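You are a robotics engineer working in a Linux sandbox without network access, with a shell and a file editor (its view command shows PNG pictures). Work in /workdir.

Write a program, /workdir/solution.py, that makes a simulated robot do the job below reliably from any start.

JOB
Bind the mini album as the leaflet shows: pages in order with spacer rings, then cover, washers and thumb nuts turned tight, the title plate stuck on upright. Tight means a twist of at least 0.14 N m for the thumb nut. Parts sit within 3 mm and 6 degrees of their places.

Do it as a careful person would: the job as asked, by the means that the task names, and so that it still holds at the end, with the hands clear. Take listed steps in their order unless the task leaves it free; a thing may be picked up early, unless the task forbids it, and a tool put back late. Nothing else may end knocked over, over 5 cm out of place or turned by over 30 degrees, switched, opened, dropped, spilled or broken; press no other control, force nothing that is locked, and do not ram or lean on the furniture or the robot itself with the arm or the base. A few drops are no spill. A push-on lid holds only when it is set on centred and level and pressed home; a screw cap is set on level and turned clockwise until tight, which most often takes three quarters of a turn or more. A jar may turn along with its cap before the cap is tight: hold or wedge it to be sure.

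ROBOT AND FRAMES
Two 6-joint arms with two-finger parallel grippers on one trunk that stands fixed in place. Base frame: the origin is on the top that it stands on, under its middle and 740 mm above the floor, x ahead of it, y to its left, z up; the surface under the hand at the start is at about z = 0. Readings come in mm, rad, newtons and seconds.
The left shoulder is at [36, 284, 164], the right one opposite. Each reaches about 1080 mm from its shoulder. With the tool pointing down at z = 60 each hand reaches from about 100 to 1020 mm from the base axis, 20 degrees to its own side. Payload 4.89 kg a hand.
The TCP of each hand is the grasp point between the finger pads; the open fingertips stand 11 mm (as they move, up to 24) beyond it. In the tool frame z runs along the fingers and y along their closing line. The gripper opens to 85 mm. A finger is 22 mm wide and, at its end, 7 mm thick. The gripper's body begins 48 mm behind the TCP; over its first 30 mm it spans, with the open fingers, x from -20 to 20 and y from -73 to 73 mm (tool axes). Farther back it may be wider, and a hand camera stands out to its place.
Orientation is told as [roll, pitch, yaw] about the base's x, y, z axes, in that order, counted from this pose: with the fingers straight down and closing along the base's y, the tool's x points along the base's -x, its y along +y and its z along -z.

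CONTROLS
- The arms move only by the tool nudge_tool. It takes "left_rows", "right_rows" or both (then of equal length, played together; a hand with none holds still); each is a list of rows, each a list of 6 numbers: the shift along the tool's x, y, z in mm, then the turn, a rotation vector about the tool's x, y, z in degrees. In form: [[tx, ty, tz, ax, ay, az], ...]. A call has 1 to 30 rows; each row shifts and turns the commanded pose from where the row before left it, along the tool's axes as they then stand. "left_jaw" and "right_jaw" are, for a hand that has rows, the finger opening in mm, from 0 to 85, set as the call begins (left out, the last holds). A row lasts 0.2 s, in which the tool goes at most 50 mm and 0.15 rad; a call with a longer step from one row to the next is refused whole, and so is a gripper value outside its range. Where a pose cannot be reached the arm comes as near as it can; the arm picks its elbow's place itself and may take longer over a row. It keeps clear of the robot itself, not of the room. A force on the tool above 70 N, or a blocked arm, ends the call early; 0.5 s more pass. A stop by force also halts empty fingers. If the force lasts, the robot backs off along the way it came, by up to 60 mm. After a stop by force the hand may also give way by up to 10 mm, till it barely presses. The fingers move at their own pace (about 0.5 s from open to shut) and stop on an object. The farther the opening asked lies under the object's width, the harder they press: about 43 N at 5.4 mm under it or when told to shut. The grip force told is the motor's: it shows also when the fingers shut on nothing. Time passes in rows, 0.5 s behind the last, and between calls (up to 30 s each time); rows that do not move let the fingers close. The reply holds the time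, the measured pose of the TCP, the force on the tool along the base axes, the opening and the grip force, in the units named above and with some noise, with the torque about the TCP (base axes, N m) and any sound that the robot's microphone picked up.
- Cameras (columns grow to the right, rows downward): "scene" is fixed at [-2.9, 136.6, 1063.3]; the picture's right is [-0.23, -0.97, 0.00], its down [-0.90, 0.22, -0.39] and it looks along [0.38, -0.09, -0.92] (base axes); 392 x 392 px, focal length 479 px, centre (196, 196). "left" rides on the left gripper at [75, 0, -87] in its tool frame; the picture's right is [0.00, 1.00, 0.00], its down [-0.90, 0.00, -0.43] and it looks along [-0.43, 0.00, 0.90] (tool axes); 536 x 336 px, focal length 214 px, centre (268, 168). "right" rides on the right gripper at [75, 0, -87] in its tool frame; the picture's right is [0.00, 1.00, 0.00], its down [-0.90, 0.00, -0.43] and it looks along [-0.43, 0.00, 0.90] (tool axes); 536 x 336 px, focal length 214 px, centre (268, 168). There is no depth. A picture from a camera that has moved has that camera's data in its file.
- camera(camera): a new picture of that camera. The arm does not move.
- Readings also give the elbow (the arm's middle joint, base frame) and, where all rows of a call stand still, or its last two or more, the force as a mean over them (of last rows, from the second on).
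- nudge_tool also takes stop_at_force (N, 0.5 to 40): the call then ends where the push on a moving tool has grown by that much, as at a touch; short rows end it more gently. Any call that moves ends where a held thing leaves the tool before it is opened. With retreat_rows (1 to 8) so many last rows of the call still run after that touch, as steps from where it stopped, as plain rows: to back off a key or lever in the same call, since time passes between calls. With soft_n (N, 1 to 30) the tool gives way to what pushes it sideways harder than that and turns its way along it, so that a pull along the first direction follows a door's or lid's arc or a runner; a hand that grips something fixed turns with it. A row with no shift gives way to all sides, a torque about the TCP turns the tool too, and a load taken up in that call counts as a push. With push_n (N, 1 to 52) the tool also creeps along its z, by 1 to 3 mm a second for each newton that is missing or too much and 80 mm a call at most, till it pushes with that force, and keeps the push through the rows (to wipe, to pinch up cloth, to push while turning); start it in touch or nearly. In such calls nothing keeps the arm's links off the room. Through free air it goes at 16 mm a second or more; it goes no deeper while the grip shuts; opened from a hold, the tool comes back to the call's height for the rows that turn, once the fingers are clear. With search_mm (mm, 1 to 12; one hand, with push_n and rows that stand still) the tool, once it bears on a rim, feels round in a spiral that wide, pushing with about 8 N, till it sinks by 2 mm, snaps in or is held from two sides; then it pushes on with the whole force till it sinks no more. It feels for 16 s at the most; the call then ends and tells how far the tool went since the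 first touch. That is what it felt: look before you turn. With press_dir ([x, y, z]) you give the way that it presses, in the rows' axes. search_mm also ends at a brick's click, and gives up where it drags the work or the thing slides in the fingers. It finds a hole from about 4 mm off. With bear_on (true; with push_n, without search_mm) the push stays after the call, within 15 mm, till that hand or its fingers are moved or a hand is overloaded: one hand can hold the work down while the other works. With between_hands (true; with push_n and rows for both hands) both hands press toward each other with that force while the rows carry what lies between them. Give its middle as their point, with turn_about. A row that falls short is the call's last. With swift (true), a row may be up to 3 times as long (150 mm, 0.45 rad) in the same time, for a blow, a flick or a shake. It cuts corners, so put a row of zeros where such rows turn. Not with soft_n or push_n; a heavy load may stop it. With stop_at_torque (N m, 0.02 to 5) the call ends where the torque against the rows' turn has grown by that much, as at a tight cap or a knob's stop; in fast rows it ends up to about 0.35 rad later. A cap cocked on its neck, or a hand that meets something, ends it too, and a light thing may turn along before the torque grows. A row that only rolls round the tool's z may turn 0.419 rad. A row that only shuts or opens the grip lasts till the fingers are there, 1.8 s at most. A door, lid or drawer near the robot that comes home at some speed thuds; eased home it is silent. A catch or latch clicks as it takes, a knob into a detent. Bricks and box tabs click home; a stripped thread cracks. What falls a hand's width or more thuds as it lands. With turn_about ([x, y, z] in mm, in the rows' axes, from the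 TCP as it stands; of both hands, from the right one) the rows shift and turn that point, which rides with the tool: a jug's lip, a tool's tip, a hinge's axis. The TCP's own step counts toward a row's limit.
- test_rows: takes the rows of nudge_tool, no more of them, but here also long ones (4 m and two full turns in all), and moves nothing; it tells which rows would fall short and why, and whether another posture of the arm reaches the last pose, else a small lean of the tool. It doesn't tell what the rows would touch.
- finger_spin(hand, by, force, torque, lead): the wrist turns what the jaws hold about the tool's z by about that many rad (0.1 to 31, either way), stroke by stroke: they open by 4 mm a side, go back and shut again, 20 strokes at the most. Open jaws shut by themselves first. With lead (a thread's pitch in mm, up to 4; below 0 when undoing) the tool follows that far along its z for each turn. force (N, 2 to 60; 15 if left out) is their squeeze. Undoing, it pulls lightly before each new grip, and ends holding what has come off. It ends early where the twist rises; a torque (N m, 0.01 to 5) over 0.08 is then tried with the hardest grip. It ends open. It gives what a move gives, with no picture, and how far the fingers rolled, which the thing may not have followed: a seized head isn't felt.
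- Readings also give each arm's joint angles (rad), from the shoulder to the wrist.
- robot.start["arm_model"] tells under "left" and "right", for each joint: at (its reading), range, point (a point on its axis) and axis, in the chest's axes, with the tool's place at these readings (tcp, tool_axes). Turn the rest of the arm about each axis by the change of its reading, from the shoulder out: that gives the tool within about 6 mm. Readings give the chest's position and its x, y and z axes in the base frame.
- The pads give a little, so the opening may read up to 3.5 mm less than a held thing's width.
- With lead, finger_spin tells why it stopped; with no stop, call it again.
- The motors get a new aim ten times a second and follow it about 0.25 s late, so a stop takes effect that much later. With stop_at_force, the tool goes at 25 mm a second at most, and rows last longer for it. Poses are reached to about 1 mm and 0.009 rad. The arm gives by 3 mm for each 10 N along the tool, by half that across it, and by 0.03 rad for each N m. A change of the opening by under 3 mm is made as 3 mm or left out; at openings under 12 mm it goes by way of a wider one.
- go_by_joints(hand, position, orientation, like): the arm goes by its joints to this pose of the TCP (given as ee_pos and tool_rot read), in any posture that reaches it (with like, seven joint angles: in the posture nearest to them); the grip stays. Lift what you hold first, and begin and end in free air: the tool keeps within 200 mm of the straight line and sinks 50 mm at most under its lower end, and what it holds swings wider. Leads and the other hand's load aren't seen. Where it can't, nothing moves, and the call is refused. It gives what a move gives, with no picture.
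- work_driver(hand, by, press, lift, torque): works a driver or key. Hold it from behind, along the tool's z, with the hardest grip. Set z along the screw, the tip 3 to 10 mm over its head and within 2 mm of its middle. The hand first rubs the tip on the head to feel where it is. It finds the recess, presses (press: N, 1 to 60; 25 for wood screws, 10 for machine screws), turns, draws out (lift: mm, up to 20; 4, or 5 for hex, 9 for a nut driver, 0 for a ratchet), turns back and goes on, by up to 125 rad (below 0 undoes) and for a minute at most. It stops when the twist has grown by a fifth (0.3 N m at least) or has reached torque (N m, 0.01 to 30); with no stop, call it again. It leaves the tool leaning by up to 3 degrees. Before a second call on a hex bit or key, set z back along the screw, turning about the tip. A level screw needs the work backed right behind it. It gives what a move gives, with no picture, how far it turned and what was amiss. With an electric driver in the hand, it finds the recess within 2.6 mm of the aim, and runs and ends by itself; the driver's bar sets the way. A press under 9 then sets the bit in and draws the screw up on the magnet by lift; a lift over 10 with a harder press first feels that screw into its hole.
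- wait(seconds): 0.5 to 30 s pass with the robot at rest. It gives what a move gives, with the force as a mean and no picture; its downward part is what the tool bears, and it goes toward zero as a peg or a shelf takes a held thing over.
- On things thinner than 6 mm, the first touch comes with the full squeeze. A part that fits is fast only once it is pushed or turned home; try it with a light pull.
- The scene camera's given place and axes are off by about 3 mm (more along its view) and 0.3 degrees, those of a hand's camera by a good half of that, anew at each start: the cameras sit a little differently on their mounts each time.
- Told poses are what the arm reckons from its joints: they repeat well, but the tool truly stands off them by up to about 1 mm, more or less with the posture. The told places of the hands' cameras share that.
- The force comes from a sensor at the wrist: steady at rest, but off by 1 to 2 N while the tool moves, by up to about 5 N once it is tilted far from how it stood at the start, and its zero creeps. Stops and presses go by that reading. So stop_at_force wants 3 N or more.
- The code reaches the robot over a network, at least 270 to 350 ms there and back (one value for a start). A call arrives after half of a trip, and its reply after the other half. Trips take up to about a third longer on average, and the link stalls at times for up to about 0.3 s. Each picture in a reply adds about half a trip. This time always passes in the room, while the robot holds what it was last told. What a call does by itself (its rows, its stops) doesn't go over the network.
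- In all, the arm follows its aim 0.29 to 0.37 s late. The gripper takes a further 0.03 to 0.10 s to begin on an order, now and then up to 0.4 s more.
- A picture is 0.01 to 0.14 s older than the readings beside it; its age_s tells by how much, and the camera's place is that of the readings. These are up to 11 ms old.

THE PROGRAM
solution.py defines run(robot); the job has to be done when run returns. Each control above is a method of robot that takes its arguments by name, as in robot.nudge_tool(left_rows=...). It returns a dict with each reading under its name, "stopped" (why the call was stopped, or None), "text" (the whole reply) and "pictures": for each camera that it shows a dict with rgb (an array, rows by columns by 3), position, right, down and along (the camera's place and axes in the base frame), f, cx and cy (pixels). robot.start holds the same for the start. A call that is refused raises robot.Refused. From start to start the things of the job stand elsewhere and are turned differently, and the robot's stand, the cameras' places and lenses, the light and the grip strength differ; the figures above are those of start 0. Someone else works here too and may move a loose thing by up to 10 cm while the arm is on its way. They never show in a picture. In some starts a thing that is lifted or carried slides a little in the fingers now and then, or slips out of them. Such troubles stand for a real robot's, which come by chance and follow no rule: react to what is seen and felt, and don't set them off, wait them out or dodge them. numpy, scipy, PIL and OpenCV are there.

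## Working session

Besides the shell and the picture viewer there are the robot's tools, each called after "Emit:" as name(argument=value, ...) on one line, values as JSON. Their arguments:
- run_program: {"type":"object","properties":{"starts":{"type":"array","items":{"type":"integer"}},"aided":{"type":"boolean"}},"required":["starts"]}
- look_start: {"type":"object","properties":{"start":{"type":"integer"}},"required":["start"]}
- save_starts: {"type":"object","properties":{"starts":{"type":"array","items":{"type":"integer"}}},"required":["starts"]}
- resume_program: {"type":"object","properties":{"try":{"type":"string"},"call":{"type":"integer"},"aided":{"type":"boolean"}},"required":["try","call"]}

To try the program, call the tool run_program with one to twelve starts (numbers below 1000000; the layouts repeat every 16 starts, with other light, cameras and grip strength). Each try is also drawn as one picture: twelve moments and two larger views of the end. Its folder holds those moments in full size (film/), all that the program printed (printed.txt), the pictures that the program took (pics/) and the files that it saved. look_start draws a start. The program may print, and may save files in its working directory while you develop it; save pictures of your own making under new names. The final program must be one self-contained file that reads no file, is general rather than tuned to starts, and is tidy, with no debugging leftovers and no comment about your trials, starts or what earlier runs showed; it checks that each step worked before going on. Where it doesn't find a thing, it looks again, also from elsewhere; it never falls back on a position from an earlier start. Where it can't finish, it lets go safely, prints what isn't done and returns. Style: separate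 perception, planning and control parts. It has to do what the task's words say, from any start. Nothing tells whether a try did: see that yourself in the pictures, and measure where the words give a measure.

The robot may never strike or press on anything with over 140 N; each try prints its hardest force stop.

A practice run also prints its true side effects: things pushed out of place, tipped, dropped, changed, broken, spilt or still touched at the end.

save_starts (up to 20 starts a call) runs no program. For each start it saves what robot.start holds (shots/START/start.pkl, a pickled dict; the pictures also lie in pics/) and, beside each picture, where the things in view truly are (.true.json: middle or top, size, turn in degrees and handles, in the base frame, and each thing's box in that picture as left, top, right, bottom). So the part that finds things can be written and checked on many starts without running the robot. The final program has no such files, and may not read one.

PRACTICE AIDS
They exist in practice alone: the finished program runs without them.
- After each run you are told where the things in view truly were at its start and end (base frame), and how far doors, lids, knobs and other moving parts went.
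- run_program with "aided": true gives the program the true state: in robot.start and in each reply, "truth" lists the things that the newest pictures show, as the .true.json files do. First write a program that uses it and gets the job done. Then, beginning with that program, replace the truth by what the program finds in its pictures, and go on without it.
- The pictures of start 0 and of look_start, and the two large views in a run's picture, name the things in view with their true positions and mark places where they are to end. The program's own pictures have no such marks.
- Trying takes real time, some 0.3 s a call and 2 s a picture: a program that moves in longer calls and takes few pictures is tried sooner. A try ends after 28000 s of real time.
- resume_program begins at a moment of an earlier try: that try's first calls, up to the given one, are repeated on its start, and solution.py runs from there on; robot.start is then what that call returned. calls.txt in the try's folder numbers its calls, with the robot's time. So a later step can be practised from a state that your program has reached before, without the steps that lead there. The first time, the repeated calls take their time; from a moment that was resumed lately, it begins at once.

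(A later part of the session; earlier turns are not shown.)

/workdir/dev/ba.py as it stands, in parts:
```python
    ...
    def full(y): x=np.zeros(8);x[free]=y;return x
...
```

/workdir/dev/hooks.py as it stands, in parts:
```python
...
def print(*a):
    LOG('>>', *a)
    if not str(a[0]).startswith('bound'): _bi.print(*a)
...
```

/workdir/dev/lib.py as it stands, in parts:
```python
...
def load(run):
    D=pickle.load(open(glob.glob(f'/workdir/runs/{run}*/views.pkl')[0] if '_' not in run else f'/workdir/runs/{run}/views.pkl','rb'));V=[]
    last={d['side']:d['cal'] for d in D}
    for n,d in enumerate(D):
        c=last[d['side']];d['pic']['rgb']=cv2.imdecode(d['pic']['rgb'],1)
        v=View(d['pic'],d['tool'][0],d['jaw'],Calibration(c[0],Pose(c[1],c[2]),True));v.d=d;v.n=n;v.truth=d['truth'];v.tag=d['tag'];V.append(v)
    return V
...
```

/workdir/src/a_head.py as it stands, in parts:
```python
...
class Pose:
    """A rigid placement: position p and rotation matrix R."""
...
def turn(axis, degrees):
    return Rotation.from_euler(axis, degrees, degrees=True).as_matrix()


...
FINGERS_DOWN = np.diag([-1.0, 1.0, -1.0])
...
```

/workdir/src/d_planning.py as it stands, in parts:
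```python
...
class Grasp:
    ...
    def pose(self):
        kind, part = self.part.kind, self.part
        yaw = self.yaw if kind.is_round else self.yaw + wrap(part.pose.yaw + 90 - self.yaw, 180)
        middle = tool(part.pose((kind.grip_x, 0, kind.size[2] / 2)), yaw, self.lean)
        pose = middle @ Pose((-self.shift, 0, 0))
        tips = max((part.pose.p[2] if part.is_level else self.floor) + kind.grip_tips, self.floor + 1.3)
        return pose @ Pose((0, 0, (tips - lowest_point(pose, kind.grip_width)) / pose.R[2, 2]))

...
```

```bash
cd /workdir && cat src/f_job.py; cat build.sh; cat dev/hooks.py
```

```text
# ======================================================================================
# The job
# ======================================================================================

ATTEMPTS = 9


class Unfinished(Exception):
    """The job can't be taken any further."""


class Job:
    """Works through the leaflet with one arm at a time, while the other waits out of the way."""

    def __init__(self, robot):
        self.arm, self.other = Arm(robot, "left"), Arm(robot, "right")
        self.other_swing = 0
        self.sheet, *self.to_do = leaflet_steps()       # the uppermost flat part, and what is to come
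        self.nuts = [step for step in self.to_do if step.kind is NUT]
        self.layout = self.album = self.grasp = None
        self.is_upset = False

    def run(self):
        if not self.layout:
            self.find_workplace()
        while self.to_do:
            step = self.to_do[0]
            self.bind(step)
            if step is self.nuts[-1]:
                self.check_nuts()
            self.to_do.pop(0)

    # -- the two arms

    def travel(self, goal, jaw=None):
        self.arm.move(*self.layout.route(self.arm.aim, goal), jaw=jaw)

    def swing_other(self, swing):
        if swing != self.other_swing:
            self.travel(self.layout.home)
            self.other.move(park_pose(self.other.side, swing))
            self.other_swing = swing

    def use_arm(self, side):
        if side != self.arm.side:
            self.swing_other(0)
            self.travel(self.layout.home)
            self.arm.move(park_pose(self.arm.side))
            self.arm, self.other = self.other, self.arm
            self.arm.move(self.layout.home + (40, 0, 80))
            if not self.arm.calibration.done:
                calibrate(self.look_from(survey_poses(self.layout.board, ALBUM_ORBIT)))
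            self.measure_album()

    # -- looking

    def look_from(self, poses):
        """Pictures from those of some poses high over the work that the arm can reach."""
        views = []
        for pose in poses:
            way_back = [self.layout.home] if self.layout else []
            for path in ([pose], way_back + [pose])[:1 + len(way_back)]:
                if self.arm.can_reach(*path, *way_back):
                    self.arm.move(*path, jaw=85)
                    views.append(self.arm.look())
                    break
        return views

    def find_workplace(self):
        self.other.move(self.other.aim.at_height(400), park_pose(self.other.side))
        self.arm.move(self.arm.aim.at_height(max(self.arm.aim.p[2], 320)))
        views, board = [], None
        for pose in OVERVIEWS:
            if board is None:
                views += self.look_from([pose])
                board = find_board(views)
        if board is None:
            raise Unfinished("the board with the back cover isn't to be seen")
        views += self.look_from(survey_poses(board, SURVEY))
        if not calibrate(views):
            views += self.look_from(survey_poses(board, SECOND_SURVEY))
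            calibrate(views)
        self.layout = Layout(refine_board(board, views))
        self.album = self.layout.back.pose @ self.sheet.seat.inv()
        self.take_stock(views, self.layout.board.p, 450)
        self.arm.move(self.layout.home)
        self.measure_album()

    def missing_kinds(self):
        """Kinds of which fewer parts are known than are still to be bound."""
        return [kind for kind in LOOSE_KINDS
                if sum(p.kind is kind for p in self.layout.loose) < sum(s.kind is kind for s in self.to_do)]

    def take_stock(self, views, middle, half):
        """Add the missing parts that some views show around a point to the layout."""
        layout = self.layout
        for tilted in (False, True):
            found = find_parts(views, layout.board, self.missing_kinds(), middle, half, [layout.back, *layout.loose], tilted)
            for part in sorted(found, key=lambda p: -p.score - 0.2 * (surface_height(layout.board, p.middle) > 0)):
                if part.kind in self.missing_kinds():
                    layout.add([part])

    def search(self, poses, middle, half):
        self.swing_other(0)
        self.travel(self.layout.home)
        views = self.look_from(poses)
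        self.arm.move(self.layout.home)
        self.take_stock(views, middle, half)

    def look_for(self, kind):
        """A loose part of a kind, the surest and nearest first; looks over the workplace again if none is known."""
        for views in (None, SURVEY, SECOND_SURVEY):
            if views:
                self.use_arm("left")
                self.search(survey_poses(self.layout.board, views), self.layout.board.p, 480)
            parts = [p for p in self.layout.loose if p.kind is kind]
            if parts:
                return sorted(parts, key=lambda p: (not p.is_level, p.score < 0.7, apart(p.middle, self.album.p)))
        raise Unfinished(f"no loose {kind.name} is to be seen")

    def view_album(self):
        views = []
        for pose in sorted(album_poses(self.album, self.sheet.seat.p[2]), key=lambda p: apart(p.p, self.arm.aim.p)):
            self.travel(pose, jaw=70)
            views.append(self.arm.look())
        return views

    def fit_seated(self, step, views):
        """A part's sighting at its seat, or None if it isn't seen there."""
        seat = self.album.at_height(0) @ step.seat
        part = fit(step.kind, seat, views, (2, 2, 1, 0, 0, 2 * (not step.kind.is_round)), skip="hole")
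        is_there = (is_sure(part, 0.5) and np.linalg.norm(part.pose.p - seat.p) < 2.5
                    and abs(wrap(part.pose.yaw - seat.yaw)) < 4)
        return part if is_there else None

    def measure_album(self, views=None):
        """Measure where the posts stand from the uppermost flat part."""
        views, guess = views or self.view_album(), self.album.at_height(0) @ self.sheet.seat
        fits = [fit(self.sheet.kind, guess, views, (5, 5, 1, 0, 0, 3), spans, skip="hole") for spans in ((4, 3, 2, 2), (9, 6, 4, 2))]
        sheet = max(fits, key=lambda s: s.score)
        if is_sure(sheet, 0.55):
            self.album = sheet.pose @ self.sheet.seat.inv()

    def is_bound(self, step):
        views = self.view_album()
        if step.kind.is_round or step.kind is PLATE:
            self.measure_album(views)
        part = self.fit_seated(step, views)
        if not part:
            views = self.look_from([look_pose(self.album(step.seat.p), 190, yaw) for yaw in (-50, 50)])
            part = self.fit_seated(step, views)
        if part and not step.kind.is_round and step.kind is not PLATE:
            self.sheet = step
        self.measure_album(views)
        return bool(part) and (step.kind is not PLATE or is_upright(part.pose, views))

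    # -- fetching

    def reachable_grasp(self, grasps, step):
        """The first grasp that the working arm can look at, reach and bring to the album, with its look poses."""
        route = self.layout.route
        for grasp in grasps:
            over_album = (self.album @ step.seat @ grasp.hold.inv()).at_height(TRAVEL_HEIGHT)
            goal = over_album if grasp.suits_album else self.layout.home
            for is_cramped in (False, True):
                far, near = grasp.look_poses(is_cramped)
                if crowding(far, grasp.opening, self.layout.fixtures) < 3 + 10 * is_cramped and self.arm.can_reach(
                        *route(self.arm.aim, far), near, grasp.pose, *route(grasp.pose, goal)):
                    return grasp, is_cramped
        return None

    def choose_grasp(self, step):
        """Choose a part, an arm and a grasp, and bring that arm into play."""
        parts = self.look_for(step.kind)
        plans = functools.lru_cache(functools.partial(plan_grasps, self.layout))
        turns = [(side, swing) for side in ("left", "right") for swing in (0, 45)]
        for side, swing in turns:
            self.use_arm(side)
            self.swing_other(swing)
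            for part in parts:
                choice = self.reachable_grasp(plans(part), step)
                if choice:
                    return choice
        self.layout.loose.remove(parts[0])
        raise Mishap("neither hand can get at it")

    def fetch(self, step):
        """Look closely at a part, pick it up and keep the grasp."""
        grasp, is_cramped = self.choose_grasp(step)
        first_seen, views = grasp.part, []
        self.layout.loose.remove(first_seen)
        for n, spans in enumerate(((7, 5, 3, 2), (4, 3, 2, 2))):
            pose = grasp.look_poses(is_cramped)[n]
            self.arm.move(*([pose] if views else self.layout.route(self.arm.aim, pose)), jaw=grasp.opening)
            views.append(self.arm.look())
            grasp.part = fit_again(grasp.part, views, spans)
            if not is_sure(grasp.part) or apart(grasp.part.middle, first_seen.middle) > 6:
                self.search(search_poses(self.layout, first_seen.middle), first_seen.middle, 140)
                raise Mishap("it isn't where it was seen")
        if not grasp.part.is_level:
            grasp = next((g for g in plan_grasps(self.layout, grasp.part) if abs(g.yaw - grasp.yaw) < 30), grasp)
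        self.grasp = grasp
        take(self.arm, grasp)

    def set_down(self):
        """Lay the held part down flat and note where."""
        grasp, kind = self.grasp, self.grasp.part.kind
        for pose in plan_set_downs(self.layout, grasp):
            above = pose + (0, 0, 20)
            if self.arm.can_reach(*self.layout.route(self.arm.aim, above), pose):
                self.travel(above)
                self.arm.lower(pose.p[2] - (0.5 if kind is PLATE else 3), step=0.8)
                self.arm.move(self.arm.aim + (0, 0, 0.5))
                let_go(self.arm, kind)
                return
        raise Unfinished(f"there is no place to set down the {kind.name}")

    def recover(self, step):
        """Get the hand free after a mishap, and find the part that it was working with."""
        grasp = self.grasp
        self.arm.set_jaw(None)
        if grasp and is_gripping(self.arm, grasp.part.kind):
            self.set_down()
        elif grasp:
            let_go(self.arm, grasp.part.kind)
        self.grasp, last_place = None, self.arm.aim.p
        is_bound = self.is_bound(step)
        if grasp and not is_bound:
            self.search(search_poses(self.layout, last_place), last_place, 160)
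        self.is_upset = False
        return is_bound

    # -- binding

    def checked_hold(self):
        """Where the part sits in the fingers by a new picture."""
        kind, hold = self.grasp.part.kind, self.grasp.hold
        part = fit_in_hand(kind, hold, self.arm.look())
        if not is_gripping(self.arm, kind) or part.score < 0.4 or np.linalg.norm(part.pose.p - hold.p) > 1.8:
            raise Mishap("it has shifted in the fingers")
        return part.pose

    def put_on(self, step):
        """Carry the held part to the album and let it go on its seat."""
        arm, kind, seat = self.arm, step.kind, self.album @ step.seat
        self.travel((seat @ self.grasp.hold.inv()).at_height(TRAVEL_HEIGHT))
        seated = seat @ self.checked_hold().inv()
        rise = seated.p[2] - step.seat.p[2]
        if kind is PLATE:
            arm.move(seated + (0, 0, 4))
            arm.lower(seated.p[2] - 0.7)
        else:
            find_studs(arm, kind, seated, STUD_TOP + rise)
            if kind is NUT:
                arm.lower(SHAFT_TOP + rise, force=4)
            else:
                slide_down(arm, kind, SHAFT_TOP + rise, seated.p[2] + max(0, -kind.grip_tips) * (kind is WASHER))
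        check_grip(arm, kind)
        self.grasp = None
        if kind is NUT:
            self.screw_down(step)
        let_go(arm, kind)
        if kind is PLATE:
            self.stick_on(step)

    def nut_pose(self, step):
        return tool(self.album(step.seat.p + (0, 0, NUT.grip_tips + tip_length(NUT.grip_width))), self.album.yaw)

    def screw_down(self, step):
        for _ in range(7):
            if self.arm.spin_nut(THREAD_PITCH):
                break
        self.tighten(step)

    def tighten(self, step):
        for _ in range(4):
            if twist_tight(self.arm, self.nut_pose(step)) > TIGHT_TWIST + 0.03:
                return
        raise Unfinished(f"the {step} doesn't turn tight")

    def check_nuts(self):
        """Try both nuts again, since drawing one tight can slacken the other."""
        for step in self.nuts:
            self.travel(self.nut_pose(step), jaw=NUT.grip_width + JAW_ROOM)
            self.tighten(step)

    def stick_on(self, step):
        self.arm.set_jaw(0)
        for y in (0, 14, -14):
            top = self.album(step.seat.p + (0, y, PLATE.size[2] + tip_length(0)))
            press_on(self.arm, Pose(top, self.arm.aim.R))

    def bind(self, step):
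        """Bring a part to its seat and see that it is there, mending mishaps on the way."""
        for _ in range(ATTEMPTS):
            try:
                if self.is_upset and self.recover(step):
                    print(f"bound: {step}")
                    return
                self.fetch(step)
                if not self.grasp.suits_album:
                    raise Mishap("it has to be laid down and taken anew")
                self.put_on(step)
                if self.is_bound(step):
                    print(f"bound: {step}")
                    return
                raise Mishap("it isn't seen on its seat")
            except Mishap as mishap:
                print(f"{step}: {mishap}")
                self.is_upset = True
        raise Unfinished(f"the {step} couldn't be bound")

    def withdraw(self):
        """Let go of whatever is held and take the hand clear of the work."""
        if self.layout:
            if self.grasp and is_gripping(self.arm, self.grasp.part.kind):
                self.set_down()
            self.travel(self.layout.home + (0, 0, 100), jaw=60)


def run(robot):
    job = Job(robot)
    for stage in (job.run, job.withdraw):
        try:
            stage()
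        except (Unfinished, Mishap, robot.Refused) as reason:
            print(f"Stopped: {reason}")
    print("Not done: " + "; ".join(map(str, job.to_do)) if job.to_do else "The album is bound.")
#!/bin/bash
# ./build.sh [dev [extra files]]
cd /workdir; cat src/[a-z]_*.py > solution.py
if [ "$1" = dev ]; then shift; cat dev/hooks.py "$@" >> solution.py; fi
python -c "import ast;ast.parse(open('solution.py').read())" && wc -l solution.py


# ---- development hooks ----
import pickle as _pk, builtins as _bi, traceback as _tb, time as _time
np.set_printoptions(suppress=True, linewidth=250, precision=2)
_f = open('log.txt', 'w'); _D = []; _J = {}
def LOG(*a): _bi.print(f"[{_J.get('t',0):6.1f}]", *a, file=_f, flush=True)
def print(*a):
    LOG('>>', *a)
    if not str(a[0]).startswith('bound'): _bi.print(*a)
def _extra(o): return [l[:110] for l in o['text'].split('\n') if not l.startswith(('time_s', 'left', 'right', 'chest', 'hardest', 'stops so'))]
def _state(a): return f"{a.side[0]} p{a.pose.p} aim{a.aim.p} yaw {a.pose.yaw:.1f} F{a.reading('ft_force')} Tz {a.reading('torque')[2]} w {a.opening} g {a.reading('grip_force')}"
def _wrap(owner, name, after):
    old = getattr(owner, name) if owner else globals()[name]
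    def new(*a, **k):
        r = old(*a, **k); after(r, *a, **k); return r
    setattr(owner, name, new) if owner else globals().__setitem__(name, new)
def _look(self):
    o = self.robot.camera(camera=self.side); p = o['pictures'][self.side]
    v = View(p, self.pose.p, self.opening, self.calibration); v.truth = o.get('truth', []); v.n = len(_D)
    c = self.calibration
    _D.append(dict(side=self.side, pic=p, truth=v.truth, jaw=self.opening, tool=(self.pose.p, self.pose.R), t=_J.get('t'), cal=(c.shift, c.mount.p, c.mount.R), tag=_tb.extract_stack()[-2].name))
    if c.done and np.abs(v.tcp - v.tool.p).max() > 0.8: LOG('shift', v.n, v.tcp - v.tool.p)
    return v
Arm.look = _look
def _played(r, a, rows, jaw=None, **k):
    _J['t'] = a.reply['time_s']; e = [l for l in _extra(a.reply) if 'as much' not in l]
    if e: LOG('   text', _state(a), e)
_wrap(Arm, 'play', _played)
_wrap(Arm, 'lower', lambda r, a, z, **k: r and LOG(f'   touch to {z:.1f}', _state(a)))
_wrap(Arm, 'push', lambda r, a, rows, f: LOG(f'   push {f}', _state(a)))
_wrap(Arm, 'spin_nut', lambda r, a, p: LOG('   spin', _state(a), _extra(a.reply)))
_wrap(None, 'take', lambda r, a, g: LOG('   took', g.part.kind.name, f'shift {g.shift}', _state(a), 'want', g.pose.p))
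_wrap(None, 'calibrate', lambda r, V: LOG('calibrate', r, len(V), V[0].calibration.shift, V[0].calibration.mount.p, np.degrees(spin_vector(V[0].calibration.mount.R))))
def _true(V, p):
    T = [t for v in V[-1:] for t in v.truth if np.linalg.norm(np.array(t['centre']) - p) < 9]
    return [(t['name'][-4:], t['centre'], t['yaw'], t['tilt']) for t in T]
def _s(s): return f"{s.kind.name} {s.middle} yaw {s.pose.yaw:.1f} tilt {s.pose.tilt:.0f} { {k: round(v, 2) for k, v in sorted(s.shares.items())} } seen {s.seen:.1f}"
_wrap(None, 'fit_again', lambda r, p, V, *a: LOG(f'   again #{V[-1].n}', _s(r), 'moved', r.middle - p.middle, _true(V, r.middle)))
def _inhand(r, k, h, v):
    _D[v.n]['hold'] = (k.name, h.p, h.R)
    LOG(f'   inhand #{v.n}', k.name, r.pose.p - h.p, f'{np.degrees(spin_vector(h.R.T @ r.pose.R))[2]:.2f}', {k: round(v, 2) for k, v in r.shares.items()}, f'{r.seen:.2f}', (v.tool @ r.pose)((0, 0, k.size[2] / 2)), _true([v], (v.tool @ h).p))
_wrap(None, 'fit_in_hand', _inhand)
_fit = fit
def fit(kind, guess, views, slack, spans=(4, 3, 2, 2), skip=""):
    r = _fit(kind, guess, views, slack, spans, skip)
    if skip:
        LOG(f'   seated #{views[-1].n}', _s(r), 'off', r.pose.p - guess.p, _true(views, r.middle))
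        _D[views[-1].n].setdefault('seated', []).append((kind.name, guess.p, guess.R))
    return r
_wrap(Job, 'take_stock', lambda r, j, *a: LOG('stock', [(p.kind.name[-4:], *map(int, p.middle), round(p.score, 2), int(p.pose.tilt)) for p in j.layout.loose], 'missing', [k.name for k in j.missing_kinds()]))
_tt = twist_tight
def twist_tight(arm, pose):
    tw = []; op = arm.play
    def play(rows, *a, **k):
        r = op(rows, *a, **k); tw.append((round(arm.pose.yaw), arm.reading('torque')[2])); return r
    arm.play = play
    try: r = _tt(arm, pose)
    finally: del arm.play
    LOG('   twist', round(r, 3), tw); return r
_run = run
def run(robot):
    try: _run(robot)
    except Exception:
        LOG(_tb.format_exc()); raise
    finally:
        for d in _D: d['pic'] = dict(d['pic'], rgb=cv2.imencode('.png', np.uint8(d['pic']['rgb']))[1])
        _pk.dump(_D, open('views.pkl', 'wb')); LOG('end, cpu', _time.process_time())


class _Proxy:
    """Counts and logs the calls."""
    def __init__(self, robot): self._r = robot; self.n = _J.get('call0', 0); self.f = open('full.txt', 'w')
    def __getattr__(self, name):
        x = getattr(self._r, name)
        if name in ('start', 'Refused'): return x
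        def call(**k):
            self.n += 1
            try: o = x(**k)
            except Exception as e:
                LOG('refused', name, str(e)[:200]); raise
            s = k.get('hand') or ('left' if 'left_rows' in k else 'right' if 'right_rows' in k else None)
            if name == 'test_rows':
                if 'every row is in reach' not in o['text']: _bi.print(self.n, 'test', s, o['text'][:200].replace('\n', ' '), file=self.f)
            elif s:
                _bi.print(self.n, o['time_s'], name[:6], s[0], len(k.get(s + '_rows', [])), {a: b for a, b in k.items() if 'rows' not in a and a != 'hand'}, o[s + '_ee_pos'], o[s + '_tool_rot'], o[s + '_ft_force'], o[s + '_gripper_width'], o[s + '_grip_force'], [l[:70] for l in _extra(o)], file=self.f, flush=True)
            return o
        return call
def _plain(o, memo):
    if id(o) in memo: return ('ref', id(o))
    if isinstance(o, Kind): return ('kind', o.name)
    if isinstance(o, _Proxy): return ('robot',)
    if isinstance(o, (list, tuple)): return ('seq', type(o).__name__, [_plain(x, memo) for x in o])
    if isinstance(o, dict): return ('dict', {k: _plain(x, memo) for k, x in o.items() if k not in ('pictures', 'truth', 'arm_model')})
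    if type(o).__name__ in globals() and hasattr(o, '__dict__') and type(o).__module__ == Pose.__module__:
        memo[id(o)] = o; return ('obj', id(o), type(o).__name__, {k: _plain(x, memo) for k, x in o.__dict__.items()})
    return ('raw', o)
def _unplain(d, memo, robot):
    t = d[0]
    if t == 'ref': return memo[d[1]]
    if t == 'kind': return next(k for k in LOOSE_KINDS + [BACK, BOARD] if k.name == d[1])
    if t == 'robot': return robot
    if t == 'seq': return (list if d[1] == 'list' else tuple)(_unplain(x, memo, robot) for x in d[2])
    if t == 'dict': return {k: _unplain(x, memo, robot) for k, x in d[1].items()}
    if t == 'raw': return d[1]
    o = memo[d[1]] = object.__new__(globals()[d[2]])
    for k, x in d[3].items(): setattr(o, k, _unplain(x, memo, robot))
    return o
_S = {}
def _checkpoint(name):
    old = getattr(Job, name)
    def new(j, *a):
        n = j.arm.robot.n; _S[n] = _plain(j, {}); LOG(f'== {name} call {n}', *a)
        _pk.dump(_S, open('states.pkl', 'wb'))
        return old(j, *a)
    setattr(Job, name, new)
for _n in ('bind', 'recover'): _checkpoint(_n)
_init = Job.__init__
def _job_init(j, robot):
    if '_RESUME' in globals():
        import base64, zlib
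        _J['call0'], d = _pk.loads(zlib.decompress(base64.b64decode(_RESUME)))
        p = _Proxy(robot); _init(j, p) if 'left_ee_pos' in robot.start else None
        old = _unplain(d, {}, p).__dict__
        j.__dict__.update(old)
        if '_FIX' in globals(): _FIX(j)
    else: _init(j, _Proxy(robot))
Job.__init__ = _job_init
```

```bash
cd /workdir && ls; ls dev; ls runs 2>/dev/null | tail -40; cat dev/lg.sh dev/mis.sh dev/mkresume.py; python - <<'E'
import pickle,glob
f=sorted(glob.glob('shots/*/start.pkl'))[0]
d=pickle.load(open(f,'rb'))
import pprint
pprint.pprint(d['arm_model'],width=200,compact=True)
print({k:v for k,v in d.items() if k not in('pictures','arm_model','text','truth')})
E
```

```text
build.sh
dev
pics
runs
shots
solution.py
src
start0
view
avg.pkl
ba.py
base.py
cal.pkl
collect.py
data.py
ev_survey.py
exp1.py
exp2.py
hooks.py
lg.sh
lib.py
mis.sh
mkresume.py
mont.py
show.py
stat.py
t1.py
t2.py
t3.py
t4.py
012_start13
012_start4
013_start0
013_start1
013_start13
013_start4
014_start13
014_start2
015_start1
015_start10
015_start11
015_start12
015_start14
015_start15
015_start18
015_start3
015_start5
015_start6
015_start7
015_start9
016_start0
016_start2
017_start2
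018_start2
019_start1
019_start3
019_start4
019_start5
019_start6
019_start7
019_start8
019_start9
020_start9
021_start3
022_start3
023_start3
024_start9
025_start4
026_start1
027_start7
#!/bin/bash
# lg.sh run from to [width]
awk -v a=$2 -v b=$3 '{t=substr($0,2,6)+0; if(t>=a&&t<=b)print}' /workdir/runs/$1/log.txt | grep -v -E "shift [0-9]+ \[| \['hardest press" | sed -E "s/aim\[[^]]*\] //; s/ +/ /g; s/'//g; s/; the commanded pose.*//" | cut -c1-${4:-190}
#!/bin/bash
# mis.sh run pattern before [nth] : log lines before a mishap
grep -v -E "shift [0-9]+ \[| \['hardest press|seated #|stock" /workdir/runs/$1/log.txt | grep -m ${4:-1} -B $3 -- "$2" | tail -$(($3+1)) | sed -E "s/aim\[[^]]*\] //; s/ +/ /g; s/'//g; s/; the commanded pose.*//; s/ Tz [-0-9.]+//; s/ yaw [-0-9.]+ F/ F/" | cut -c1-${5:-150}
import sys,pickle,base64,zlib
S=pickle.load(open(f'/workdir/runs/{sys.argv[1]}/states.pkl','rb'));n=int(sys.argv[2])
open('/workdir/dev/resume.py','w').write('\n_RESUME = %r\n'%base64.b64encode(zlib.compress(pickle.dumps((n,S[n])))))
{'left': {'at': [0.17506, 0.01728, 0.0, 1.71479, 1.73241, 1.5708, 0.17523],
          'axis': [[0.0, 0.0, -1.0], [0.1742, 0.9847, 0.0], [0.0, 0.0, 0.0], [0.1742, 0.9847, 0.0], [-0.1742, -0.9847, 0.0], [0.9847, -0.1742, 0.0003], [-0.0003, 0.0, 1.0]],
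          'point': [[60.0, 420.0, 0.0], [36.0, 284.1, 0.0], [36.0, 284.1, 0.0], [66.0, 411.8, 425.0], [447.0, 344.4, 362.0], [424.9, 219.4, 362.0], [523.4, 202.0, 262.0]],
          'range': [[-2.96706, 2.96706], [-1.65806, 1.95477], [0.0, 0.0], [0.03491, 2.86234], [-1.15192, 4.76475], [-2.96706, 2.96706], [-3.05433, 3.05433]],
          'slides': [False, False, False, False, False, False, False],
          'tcp': [523.5, 202.0, 120.0],
          'tool_axes': [[-1.0, -0.0002, -0.0003], [-0.0002, 1.0, 0.0], [0.0003, 0.0, -1.0]]},
 'right': {'at': [0.01326, -0.14818, 0.0, 1.79402, 1.64462, 1.57027, 0.01257],
           'axis': [[0.0, 0.0, 1.0], [-0.0132, 0.9999, 0.0], [0.0, 0.0, 0.0], [-0.0132, 0.9999, 0.0], [0.0132, -0.9999, 0.0], [-0.9999, -0.0132, 0.0012], [-0.0012, 0.0005, -1.0]],
           'point': [[60.0, -420.0, 0.0], [58.2, -282.0, 0.0], [58.2, -282.0, 0.0], [-2.8, -413.8, 420.4], [388.0, -408.7, 391.0], [386.4, -281.7, 391.0], [486.2, -280.3, 290.9]],
           'range': [[-2.96706, 2.96706], [-1.65806, 1.95477], [0.0, 0.0], [0.03491, 2.86234], [-1.15192, 4.76475], [-2.96706, 2.96706], [-3.05433, 3.05433]],
           'slides': [False, False, False, False, False, False, False],
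           'tcp': [486.1, -280.2, 148.8],
           'tool_axes': [[-1.0, -0.0007, 0.0012], [-0.0007, 1.0, 0.0005], [-0.0012, 0.0005, -1.0]]}}
{'stopped': None, 'time_s': 0.0, 'left_ee_pos': [523.5, 201.9, 284.0], 'left_tool_rot': [0.0, 0.0, 0.0], 'left_ft_force': [0.0, 0.0, 0.0], 'left_torque': [0.0, 0.0, 0.0], 'left_gripper_width': 85.0, 'left_grip_force': 0.0, 'left_joint angles': [0.175, 0.017, 0.0, 1.716, 1.733, 1.571, 0.175], 'left_elbow': [66.1, 412.0, 589.1], 'right_ee_pos': [486.2, -280.3, 312.8], 'right_tool_rot': [0.0, 0.002, 0.0], 'right_ft_force': [0.0, 0.0, 0.0], 'right_torque': [0.0, 0.0, 0.0], 'right_gripper_width': 85.0, 'right_grip_force': 0.1, 'right_joint angles': [0.014, -0.148, 0.0, 1.794, 1.644, 1.571, 0.012], 'right_elbow': [-2.8, -414.0, 584.1], 'chest position': [0.0, 0.1, 163.8], 'chest axes': [[1.0, 0.0, 0.0], [0.0, 1.0, 0.0], [0.0, 0.0, 1.0]]}
```

```bash
cd /workdir && grep -h -E "leant|blocked|above 70|force on" runs/01[6-9]*/full.txt | cut -c1-330 | head -30; ls runs/019_start4 runs/019_start4/film; cat dev/mont.py | head -20
```

```text
71 110.7 nudge_ l 11 {'stop_at_force': 3.0} [365.1, 84.4, 41.6] [-0.002, 0.0, -1.567] [0.1, 0.1, 0.8] 24.0 43.5 ['stopped in row 5 (left hand): the force on the tool changed by as much']
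91 144.7 nudge_ l 10 {'stop_at_force': 3.0} [391.5, 126.1, 89.4] [-0.002, 0.002, 0.002] [0.3, -0.4, 0.8] 16.0 43.9 ['stopped in row 8 (left hand): the force on the tool changed by as much']
94 156.3 nudge_ l 11 {'stop_at_force': 3.0} [392.4, 126.0, 40.7] [-0.002, 0.002, 0.002] [0.5, -0.1, 0.5] 16.0 43.4 ['stopped in row 9 (left hand): the force on the tool changed by as much']
116 194.7 nudge_ l 11 {'stop_at_force': 3.0} [392.4, 42.0, 40.3] [0.0, -0.002, 0.002] [-0.1, 0.1, 0.6] 16.0 43.6 ['stopped in row 9 (left hand): the force on the tool changed by as much']
182 288.6 nudge_ r 10 {'stop_at_force': 3.0} [366.3, 84.2, 92.0] [-0.005, 0.002, 1.576] [-0.1, 0.3, 0.9] 24.0 42.6 ['stopped in row 9 (right hand): the force on the tool changed by as muc']
186 301.2 nudge_ r 11 {'stop_at_force': 3.0} [365.5, 84.5, 51.4] [-0.004, 0.002, 1.575] [-0.3, -0.1, 1.2] 24.0 43.1 ['stopped in row 9 (right hand): the force on the tool changed by as muc']
213 348.4 nudge_ l 10 {'stop_at_force': 3.0} [391.5, 125.8, 89.4] [-0.002, 0.0, 0.01] [0.4, 0.0, 0.8] 16.0 43.5 ['stopped in row 8 (left hand): the force on the tool changed by as much']
216 359.3 nudge_ l 11 {'stop_at_force': 3.0} [391.7, 125.9, 51.7] [-0.002, 0.0, 0.01] [0.6, 0.4, 0.4] 16.0 44.2 ['stopped in row 9 (left hand): the force on the tool changed by as much']
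238 396.9 nudge_ l 11 {'stop_at_force': 3.0} [391.6, 41.6, 51.3] [-0.002, 0.0, 0.003] [0.8, 0.0, 0.5] 16.0 44.0 ['stopped in row 11 (left hand): the force on the tool changed by as muc']
258 431.0 nudge_ l 10 {'stop_at_force': 3.0} [364.7, 83.5, 92.4] [0.002, -0.002, 1.571] [0.6, 0.2, 0.9] 24.0 42.8 ['stopped in row 8 (left hand): the force on the tool changed by as much']
262 443.2 nudge_ l 11 {'stop_at_force': 3.0} [365.0, 83.7, 62.6] [0.002, -0.002, 1.571] [0.8, 0.0, 1.0] 24.0 42.3 ['stopped in row 9 (left hand): the force on the tool changed by as much']
281 474.5 nudge_ l 2 {'stop_at_force': 5} [390.4, 126.0, 96.4] [-0.003, -0.002, -0.002] [1.3, 0.0, 0.5] 16.0 43.6 ['stopped in row 2 (left hand): the force on the tool changed by as much']
282 478.7 nudge_ l 17 {'stop_at_force': 3.0} [390.5, 126.0, 88.6] [-0.002, -0.002, -0.002] [0.8, -0.2, 0.9] 16.0 43.7 ['stopped in row 17 (left hand): the force on the tool changed by as muc']
286 491.0 nudge_ l 11 {'stop_at_force': 3.0} [390.8, 126.1, 61.7] [-0.002, -0.002, -0.002] [0.5, 0.3, 0.7] 16.0 44.0 ['stopped in row 11 (left hand): the force on the tool changed by as muc']
306 522.9 nudge_ l 10 {'stop_at_force': 3.0} [391.4, 42.1, 89.7] [-0.002, -0.002, 0.008] [0.5, 0.0, 0.9] 16.0 43.6 ['stopped in row 7 (left hand): the force on the tool changed by as much']
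309 533.4 nudge_ l 11 {'stop_at_force': 3.0} [391.9, 42.1, 62.8] [-0.002, -0.002, 0.008] [0.7, 0.1, 0.7] 16.0 44.0 ['stopped in row 9 (left hand): the force on the tool changed by as much']
331 572.7 nudge_ l 11 {'stop_at_force': 3.0} [365.3, 84.4, 73.0] [-0.001, 0.002, -1.572] [0.2, 0.4, 1.2] 24.0 42.9 ['stopped in row 11 (left hand): the force on the tool changed by as muc']
353 614.8 nudge_ l 11 {'stop_at_force': 3.0} [392.4, 126.8, 73.0] [0.0, -0.003, 0.0] [0.4, -0.2, 0.6] 15.7 43.5 ['stopped in row 11 (left hand): the force on the tool changed by as muc']
386 659.4 nudge_ l 11 {'stop_at_force': 3.0} [391.4, 42.7, 73.4] [-0.003, 0.002, 0.001] [0.3, -0.1, 1.1] 15.7 43.4 ['stopped in row 8 (left hand): the force on the tool changed by as much']
404 687.5 nudge_ l 10 {'stop_at_force': 3.0} [371.8, 84.8, 88.0] [0.003, 0.0, -1.573] [-0.2, 0.1, 1.4] 56.8 16.9 ['stopped in row 10 (left hand): the force on the tool changed by as muc']
406 691.6 nudge_ l 11 {'stop_at_force': 3.0} [372.8, 84.9, 88.6] [0.003, 0.0, -1.573] [0.4, 0.2, 1.1] 56.8 16.3 ['stopped in row 8 (left hand): the force on the tool changed by as much']
408 695.8 nudge_ l 11 {'stop_at_force': 3.0} [371.6, 85.8, 88.7] [0.003, 0.0, -1.573] [0.2, 0.2, 0.8] 56.8 17.0 ['stopped in row 8 (left hand): the force on the tool changed by as much']
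410 700.0 nudge_ l 11 {'stop_at_force': 3.0} [371.0, 85.9, 88.6] [0.003, 0.0, -1.573] [0.3, 0.5, 0.9] 56.8 16.9 ['stopped in row 8 (left hand): the force on the tool changed by as much']
412 704.9 nudge_ l 11 {'stop_at_force': 3.0} [369.8, 84.8, 87.7] [0.003, 0.002, -1.573] [0.1, -0.4, 0.2] 56.8 17.2 ['stopped in row 11 (left hand): the force on the tool changed by as muc']
414 709.3 nudge_ l 11 {'stop_at_force': 3.0} [370.4, 84.0, 88.1] [-0.004, 0.0, -1.58] [-0.1, 0.4, 1.0] 56.8 17.5 ['stopped in row 10 (left hand): the force on the tool changed by as muc']
416 713.3 nudge_ l 10 {'stop_at_force': 3.0} [372.2, 83.5, 88.5] [-0.004, 0.0, -1.582] [-0.1, 0.0, 0.8] 56.8 16.7 ['stopped in row 7 (left hand): the force on the tool changed by as much']
418 717.3 nudge_ l 10 {'stop_at_force': 3.0} [373.4, 86.7, 88.8] [-0.004, 0.0, -1.572] [0.1, -0.3, 0.7] 56.8 17.2 ['stopped in row 8 (left hand): the force on the tool changed by as much']
420 721.1 nudge_ l 10 {'stop_at_force': 3.0} [371.3, 87.9, 88.5] [0.005, 0.0, -1.572] [0.4, 0.0, 0.6] 56.8 16.4 ['stopped in row 7 (left hand): the force on the tool changed by as much']
422 725.2 nudge_ l 11 {'stop_at_force': 3.0} [368.6, 85.8, 88.8] [0.005, 0.0, -1.572] [-0.1, 0.5, 0.6] 56.8 16.9 ['stopped in row 8 (left hand): the force on the tool changed by as much']
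424 729.5 nudge_ l 10 {'stop_at_force': 3.0} [368.7, 83.8, 88.5] [0.003, 0.0, -1.572] [-0.5, 0.5, 1.3] 56.8 17.0 ['stopped in row 9 (left hand): the force on the tool changed by as much']
runs/019_start4:
calls.txt
film
film.png
full.txt
log.txt
pics
printed.txt
solution.py
states.pkl
views.pkl

runs/019_start4/film:
00_0s.png
01_40s.png
02_88s.png
03_127s.png
04_184s.png
05_261s.png
06_364s.png
07_503s.png
08_695s.png
09_812s.png
10_956s.png
11_1082s.png
import cv2,numpy as np,sys
def mont(ims,cols,out,scale=1):
    ims=[cv2.resize(i,None,fx=scale,fy=scale,interpolation=cv2.INTER_CUBIC) for i in ims]
    h=max(i.shape[0] for i in ims);w=max(i.shape[1] for i in ims)
    ims=[cv2.copyMakeBorder(i,0,h-i.shape[0],0,w-i.shape[1],0) for i in ims]
    while len(ims)%cols: ims.append(np.zeros_like(ims[0]))
    cv2.imwrite(out,np.vstack([np.hstack(ims[i:i+cols]) for i in range(0,len(ims),cols)]))
import pickle,json
def loadpic(path):
    j=json.load(open(path.replace('.png','.json')));j['rgb']=cv2.imread(path)[...,::-1].copy()
    for k in ('position','right','down','along'): j[k]=np.array(j[k],float)
    return j
def proj(pic,P):
    d=np.asarray(P,float)-pic['position'];a=d@pic['along']
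    return np.stack([pic['cx']+pic['f']*(d@pic['right'])/a,pic['cy']+pic['f']*(d@pic['down'])/a],-1)
def rect(pic,c,z,hx,hy,res=0.15,grid=5):
    xs=c[0]+hx-np.arange(int(2*hx/res))*res; ys=c[1]+hy-np.arange(int(2*hy/res))*res
    X,Y=np.meshgrid(xs,ys,indexing='ij')
    uv=proj(pic,np.stack([X,Y,np.full_like(X,z)],-1)).astype(np.float32)-0.5
    im=cv2.remap(pic['rgb'][...,::-1].copy(),uv[...,0],uv[...,1],cv2.INTER_CUBIC)
```

View /workdir/start0/pics/000_scene.png

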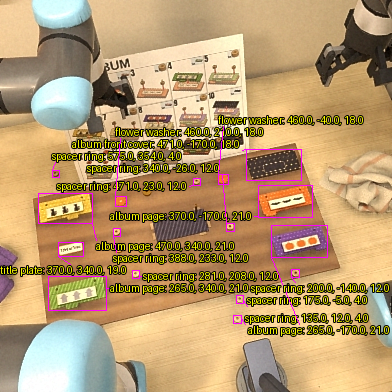

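```bash
cd /workdir && grep -E "leant|blocked|above|exceed|rose" runs/01[6-9]*/full.txt | grep -v "twist" | cut -c6-260 | head -20
```

```text
019_start1/full.txt:457 786.1 nudge_ l 6 {'left_jaw': 85.0} [572.3, -171.1, 137.2] [0.0, 0.433, 0.002] [1.0, -0.3, 0.9] 84.8 0.2 ['the left forearm leant on something, up to 52 N', 'stopped in row 6 (left hand): the arm was blocked (forearm on somethin']
019_start1/full.txt:458 787.7 nudge_ l 3 {} [572.2, -171.1, 137.2] [0.0, 0.433, 0.002] [1.0, -0.2, 0.9] 84.8 0.0 ['the left forearm leant on something, up to 16 N']
019_start1/full.txt:459 790.5 nudge_ l 9 {'left_jaw': 70.0} [420.4, 57.1, 124.7] [0.0, -0.002, 0.004] [0.1, -0.7, 0.3] 70.1 0.0 ['the left forearm leant on something, up to 9 N']
019_start1/full.txt:580 981.7 nudge_ l 6 {'left_jaw': 85.0} [561.5, -170.2, 135.6] [0.002, 0.431, -0.003] [1.5, -0.8, 0.8] 84.8 0.1 ['the left forearm leant on something, up to 39 N', 'stopped in row 6 (left hand): the arm was blocked (forearm on somethin
019_start8/full.txt:549 916.6 nudge_ l 6 {'left_jaw': 85.0} [508.4, -168.8, 136.3] [0.002, 0.421, -0.002] [1.3, 1.6, 0.2] 85.3 0.1 ['the left forearm leant on something, up to 76 N', 'stopped in row 6 (left hand): the arm was blocked (forearm on somethin'
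019_start8/full.txt:660 1096.2 nudge_ l 6 {'left_jaw': 85.0} [509.0, -169.1, 135.5] [0.003, 0.417, 0.0] [0.9, 1.4, -0.4] 84.8 0.0 ['the left forearm leant on something, up to 72 N', 'stopped in row 6 (left hand): the arm was blocked (forearm on somethin']
```

View /workdir/runs/019_start4/film/05_261s.png

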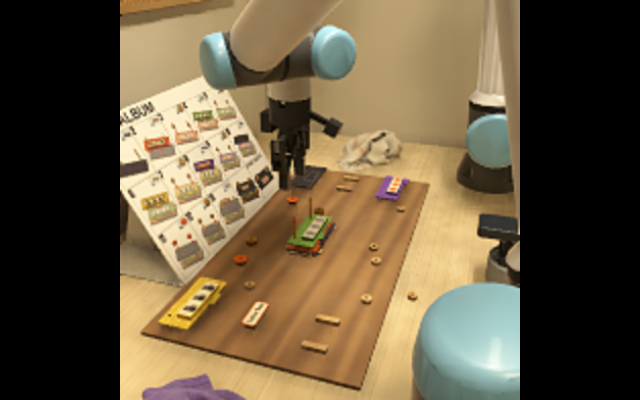

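```bash
cd /workdir && cat > dev/t5.py <<'E'
import sys,glob,re,pickle,math
sys.path.insert(0,'/workdir')
import numpy as np
src=''.join(open(f).read() for f in sorted(glob.glob('src/[a-d]_*.py')))
exec(src)
np.set_printoptions(suppress=True,precision=0,linewidth=200)
def joints(side,pose):
    mirror=np.array([1,1 if side=='left' else -1,1]); base=np.array([60,420,164.])
    hand,axis=pose((0,0,-242))*mirror-base,pose.R[:,2]*mirror
    heading=math.atan2(hand[1],hand[0])+math.asin(min(1,134/math.hypot(*hand[:2])))
    out,aside,up=turn('z',math.degrees(heading)).T
    u=np.cross(axis,aside);u/=np.linalg.norm(u)
    w2=hand-100*u; w1=w2+127*aside
    r,z=w1@out,w1@up; d=math.hypot(r,z)
    a=math.atan2(z,r)+math.acos(np.clip((425**2+d*d-392**2)/(850*d),-1,1))
    el=425*(math.cos(a)*out+math.sin(a)*up)
    return (np.array([el-138*aside,el-7*aside,w1,w2,hand])+base)*mirror
B={}
for f in glob.glob('runs/01[69]*/states.pkl'):
    pass
import json
for f in sorted(glob.glob('runs/01[6789]*/full.txt')):
    log=open(f.replace('full','log')).read()
    try:
        S=pickle.load(open(f.replace('full.txt','states.pkl'),'rb'))
        d=S[min(S)][3]['layout'][3]['board'][3]['p'][1]
    except Exception as e:
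        st=int(f.split('start')[1].split('/')[0]); d={0:np.array([355,85,0]),2:None}[st]
        if d is None: continue
    rows=[]
    for l in open(f):
        m=re.match(r'(\d+) [\d.]+ nudge_ (\w) \d+ \{.*?\} (\[.*?\]) (\[.*?\])',l)
        if m:
            p=Pose(eval(m[3]),Rotation.from_euler('xyz',eval(m[4])).as_matrix()@FINGERS_DOWN)
            J=joints('left' if m[2]=='l' else 'right',p)-[d[0],d[1],0]
            rows.append((m[1],m[2],J,'leant' in l,p.p-[d[0],d[1],0]))
    print(f,d)
    for r in sorted(rows,key=lambda r:-r[2][:,0].max())[:4]: print('  x',r[0],r[1],r[3],r[4],*r[2][2:])
    for r in sorted(rows,key=lambda r:r[2][:,1].min())[:1]: print('  y',r[0],r[1],r[3],r[4],*r[2][:2])
E
python dev/t5.py; grep -l "leant" runs/*/log.txt runs/*/printed.txt runs/*/calls.txt 2>/dev/null
```

```text
runs/019_start1/full.txt [355.  85.  -0.]
  x 457 l True [ 218. -256.  137.] [315. -98. 392.] [ 242. -202.  392.] [ 319. -256.  357.]
  x 458 l True [ 217. -256.  137.] [315. -98. 392.] [ 242. -202.  392.] [ 319. -256.  357.]
  x 580 l True [ 207. -255.  136.] [305. -98. 391.] [ 232. -202.  391.] [ 308. -256.  355.]
  x 581 l False [ 207. -255.  136.] [305. -98. 391.] [ 232. -202.  391.] [ 308. -256.  355.]
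  y 134 r False [ 135. -372.  600.] [-263. -367.  588.] [-264. -498.  588.]
runs/019_start3/full.txt [305.  35.  -0.]
  x 187 r False [103.  -0.  98.] [ 196. -159.  353.] [127. -52. 353.] [205.  -2. 317.]
  x 2 l False [205. 199. 320.] [120. 337. 562.] [105. 210. 562.] [205. 199. 562.]
  x 28 l False [101.   1.  98.] [180. 157. 356.] [121.  44. 356.] [203.   1. 317.]
  x 239 l False [184. 254. 599.] [ 85. 380. 842.] [ 86. 253. 842.] [186. 254. 841.]
  y 173 r False [ 185. -322.  599.] [-214. -317.  588.] [-214. -448.  588.]
runs/019_start4/full.txt [355. -15.  -0.]
  x 28 l False [101.   0.  98.] [185. 157. 354.] [123.  46. 354.] [204.   0. 317.]
  x 2 l False [198. 106. 351.] [150. 260. 593.] [105. 142. 593.] [198. 106. 593.]
  x 538 l False [ 150. -125.  134.] [158.  36. 376.] [ 75. -60. 376.] [ 150. -125.  376.]
  x 479 l False [ 116. -300.  128.] [ 153. -143.  370.] [  54. -222.  370.] [ 116. -300.  370.]
  y 1 r False [ 134. -273.  600.] [-265. -267.  588.] [-265. -398.  588.]
runs/019_start5/full.txt [305.  85.  -0.]
  x 2 l False [277. 271. 320.] [161. 384. 562.] [178. 258. 562.] [277. 271. 562.]
  x 150 r False [103.   0.  98.] [ 205. -158.  352.] [129. -57. 352.] [204.  -0. 317.]
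  x 28 l False [100.   2.  99.] [166. 154. 358.] [117.  37. 358.] [202.   2. 318.]
  x 572 l False [186. 201. 599.] [ 85. 329. 841.] [ 86. 202. 841.] [186. 202. 841.]
  y 806 r False [-73. -26. 173.] [-345. -410.  589.] [-251. -501.  589.]
runs/019_start6/full.txt [355.  35.  -0.]
  x 2 l False [268. 172. 320.] [187. 311. 562.] [169. 185. 562.] [268. 172. 562.]
  x 89 l False [114. -32. 137.] [193. 123. 395.] [134.  11. 395.] [216. -32. 356.]
  x 155 l False [104. -96. 137.] [197.  61. 393.] [129. -46. 393.] [207. -96. 356.]
  x 1047 l False [103.  -0.  98.] [177. 154. 356.] [123.  39. 356.] [206.  -0. 317.]
  y 858 r False [ 136. -324.  600.] [-264. -317.  588.] [-265. -448.  588.]
runs/019_start7/full.txt [355. -15.  -0.]
  x 110 l False [ 115. -254.  137.] [239. -99. 388.] [ 150. -189.  388.] [ 217. -256.  356.]
  x 2 l False [239. 181. 322.] [168. 327. 564.] [141. 203. 564.] [239. 181. 564.]
  x 28 l False [103.   1.  97.] [186. 157. 354.] [124.  46. 354.] [205.   1. 317.]
  x 604 l False [172.  86. 129.] [132. 242. 371.] [ 81. 125. 371.] [173.  86. 371.]
  y 1 r False [ 135. -272.  599.] [-265. -267.  588.] [-265. -398.  588.]
runs/019_start8/full.txt [304.  85.  -0.]
  x 2 l False [313. 264. 320.] [199. 379. 562.] [214. 253. 562.] [313. 264. 562.]
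  x 549 l True [ 204. -254.  136.] [306. -96. 391.] [ 228. -197.  391.] [ 303. -255.  357.]
  x 661 l False [ 205. -254.  136.] [305. -97. 390.] [ 228. -198.  390.] [ 303. -255.  357.]
  x 660 l True [ 205. -254.  136.] [305. -97. 390.] [ 228. -197.  390.] [ 303. -255.  357.]
  y 135 r False [ 185. -373.  599.] [-215. -367.  588.] [-216. -498.  588.]
runs/019_start9/full.txt [306.  34.  -0.]
  x 2 l False [300. 225. 322.] [206. 357. 564.] [200. 230. 564.] [300. 225. 564.]
  x 455 l False [241. 335. 121.] [121. 443. 363.] [143. 318. 363.] [242. 335. 363.]
  x 460 l False [220. 297.  26.] [109. 413. 268.] [121. 287. 268.] [221. 297. 268.]
  x 461 l False [220. 297.  26.] [109. 413. 268.] [121. 287. 268.] [221. 297. 268.]
  y 1 r False [ 184. -322.  600.] [-215. -316.  588.] [-215. -447.  588.]
runs/014_start2/log.txt
runs/016_start2/log.txt
runs/019_start1/log.txt
runs/019_start8/log.txt
```

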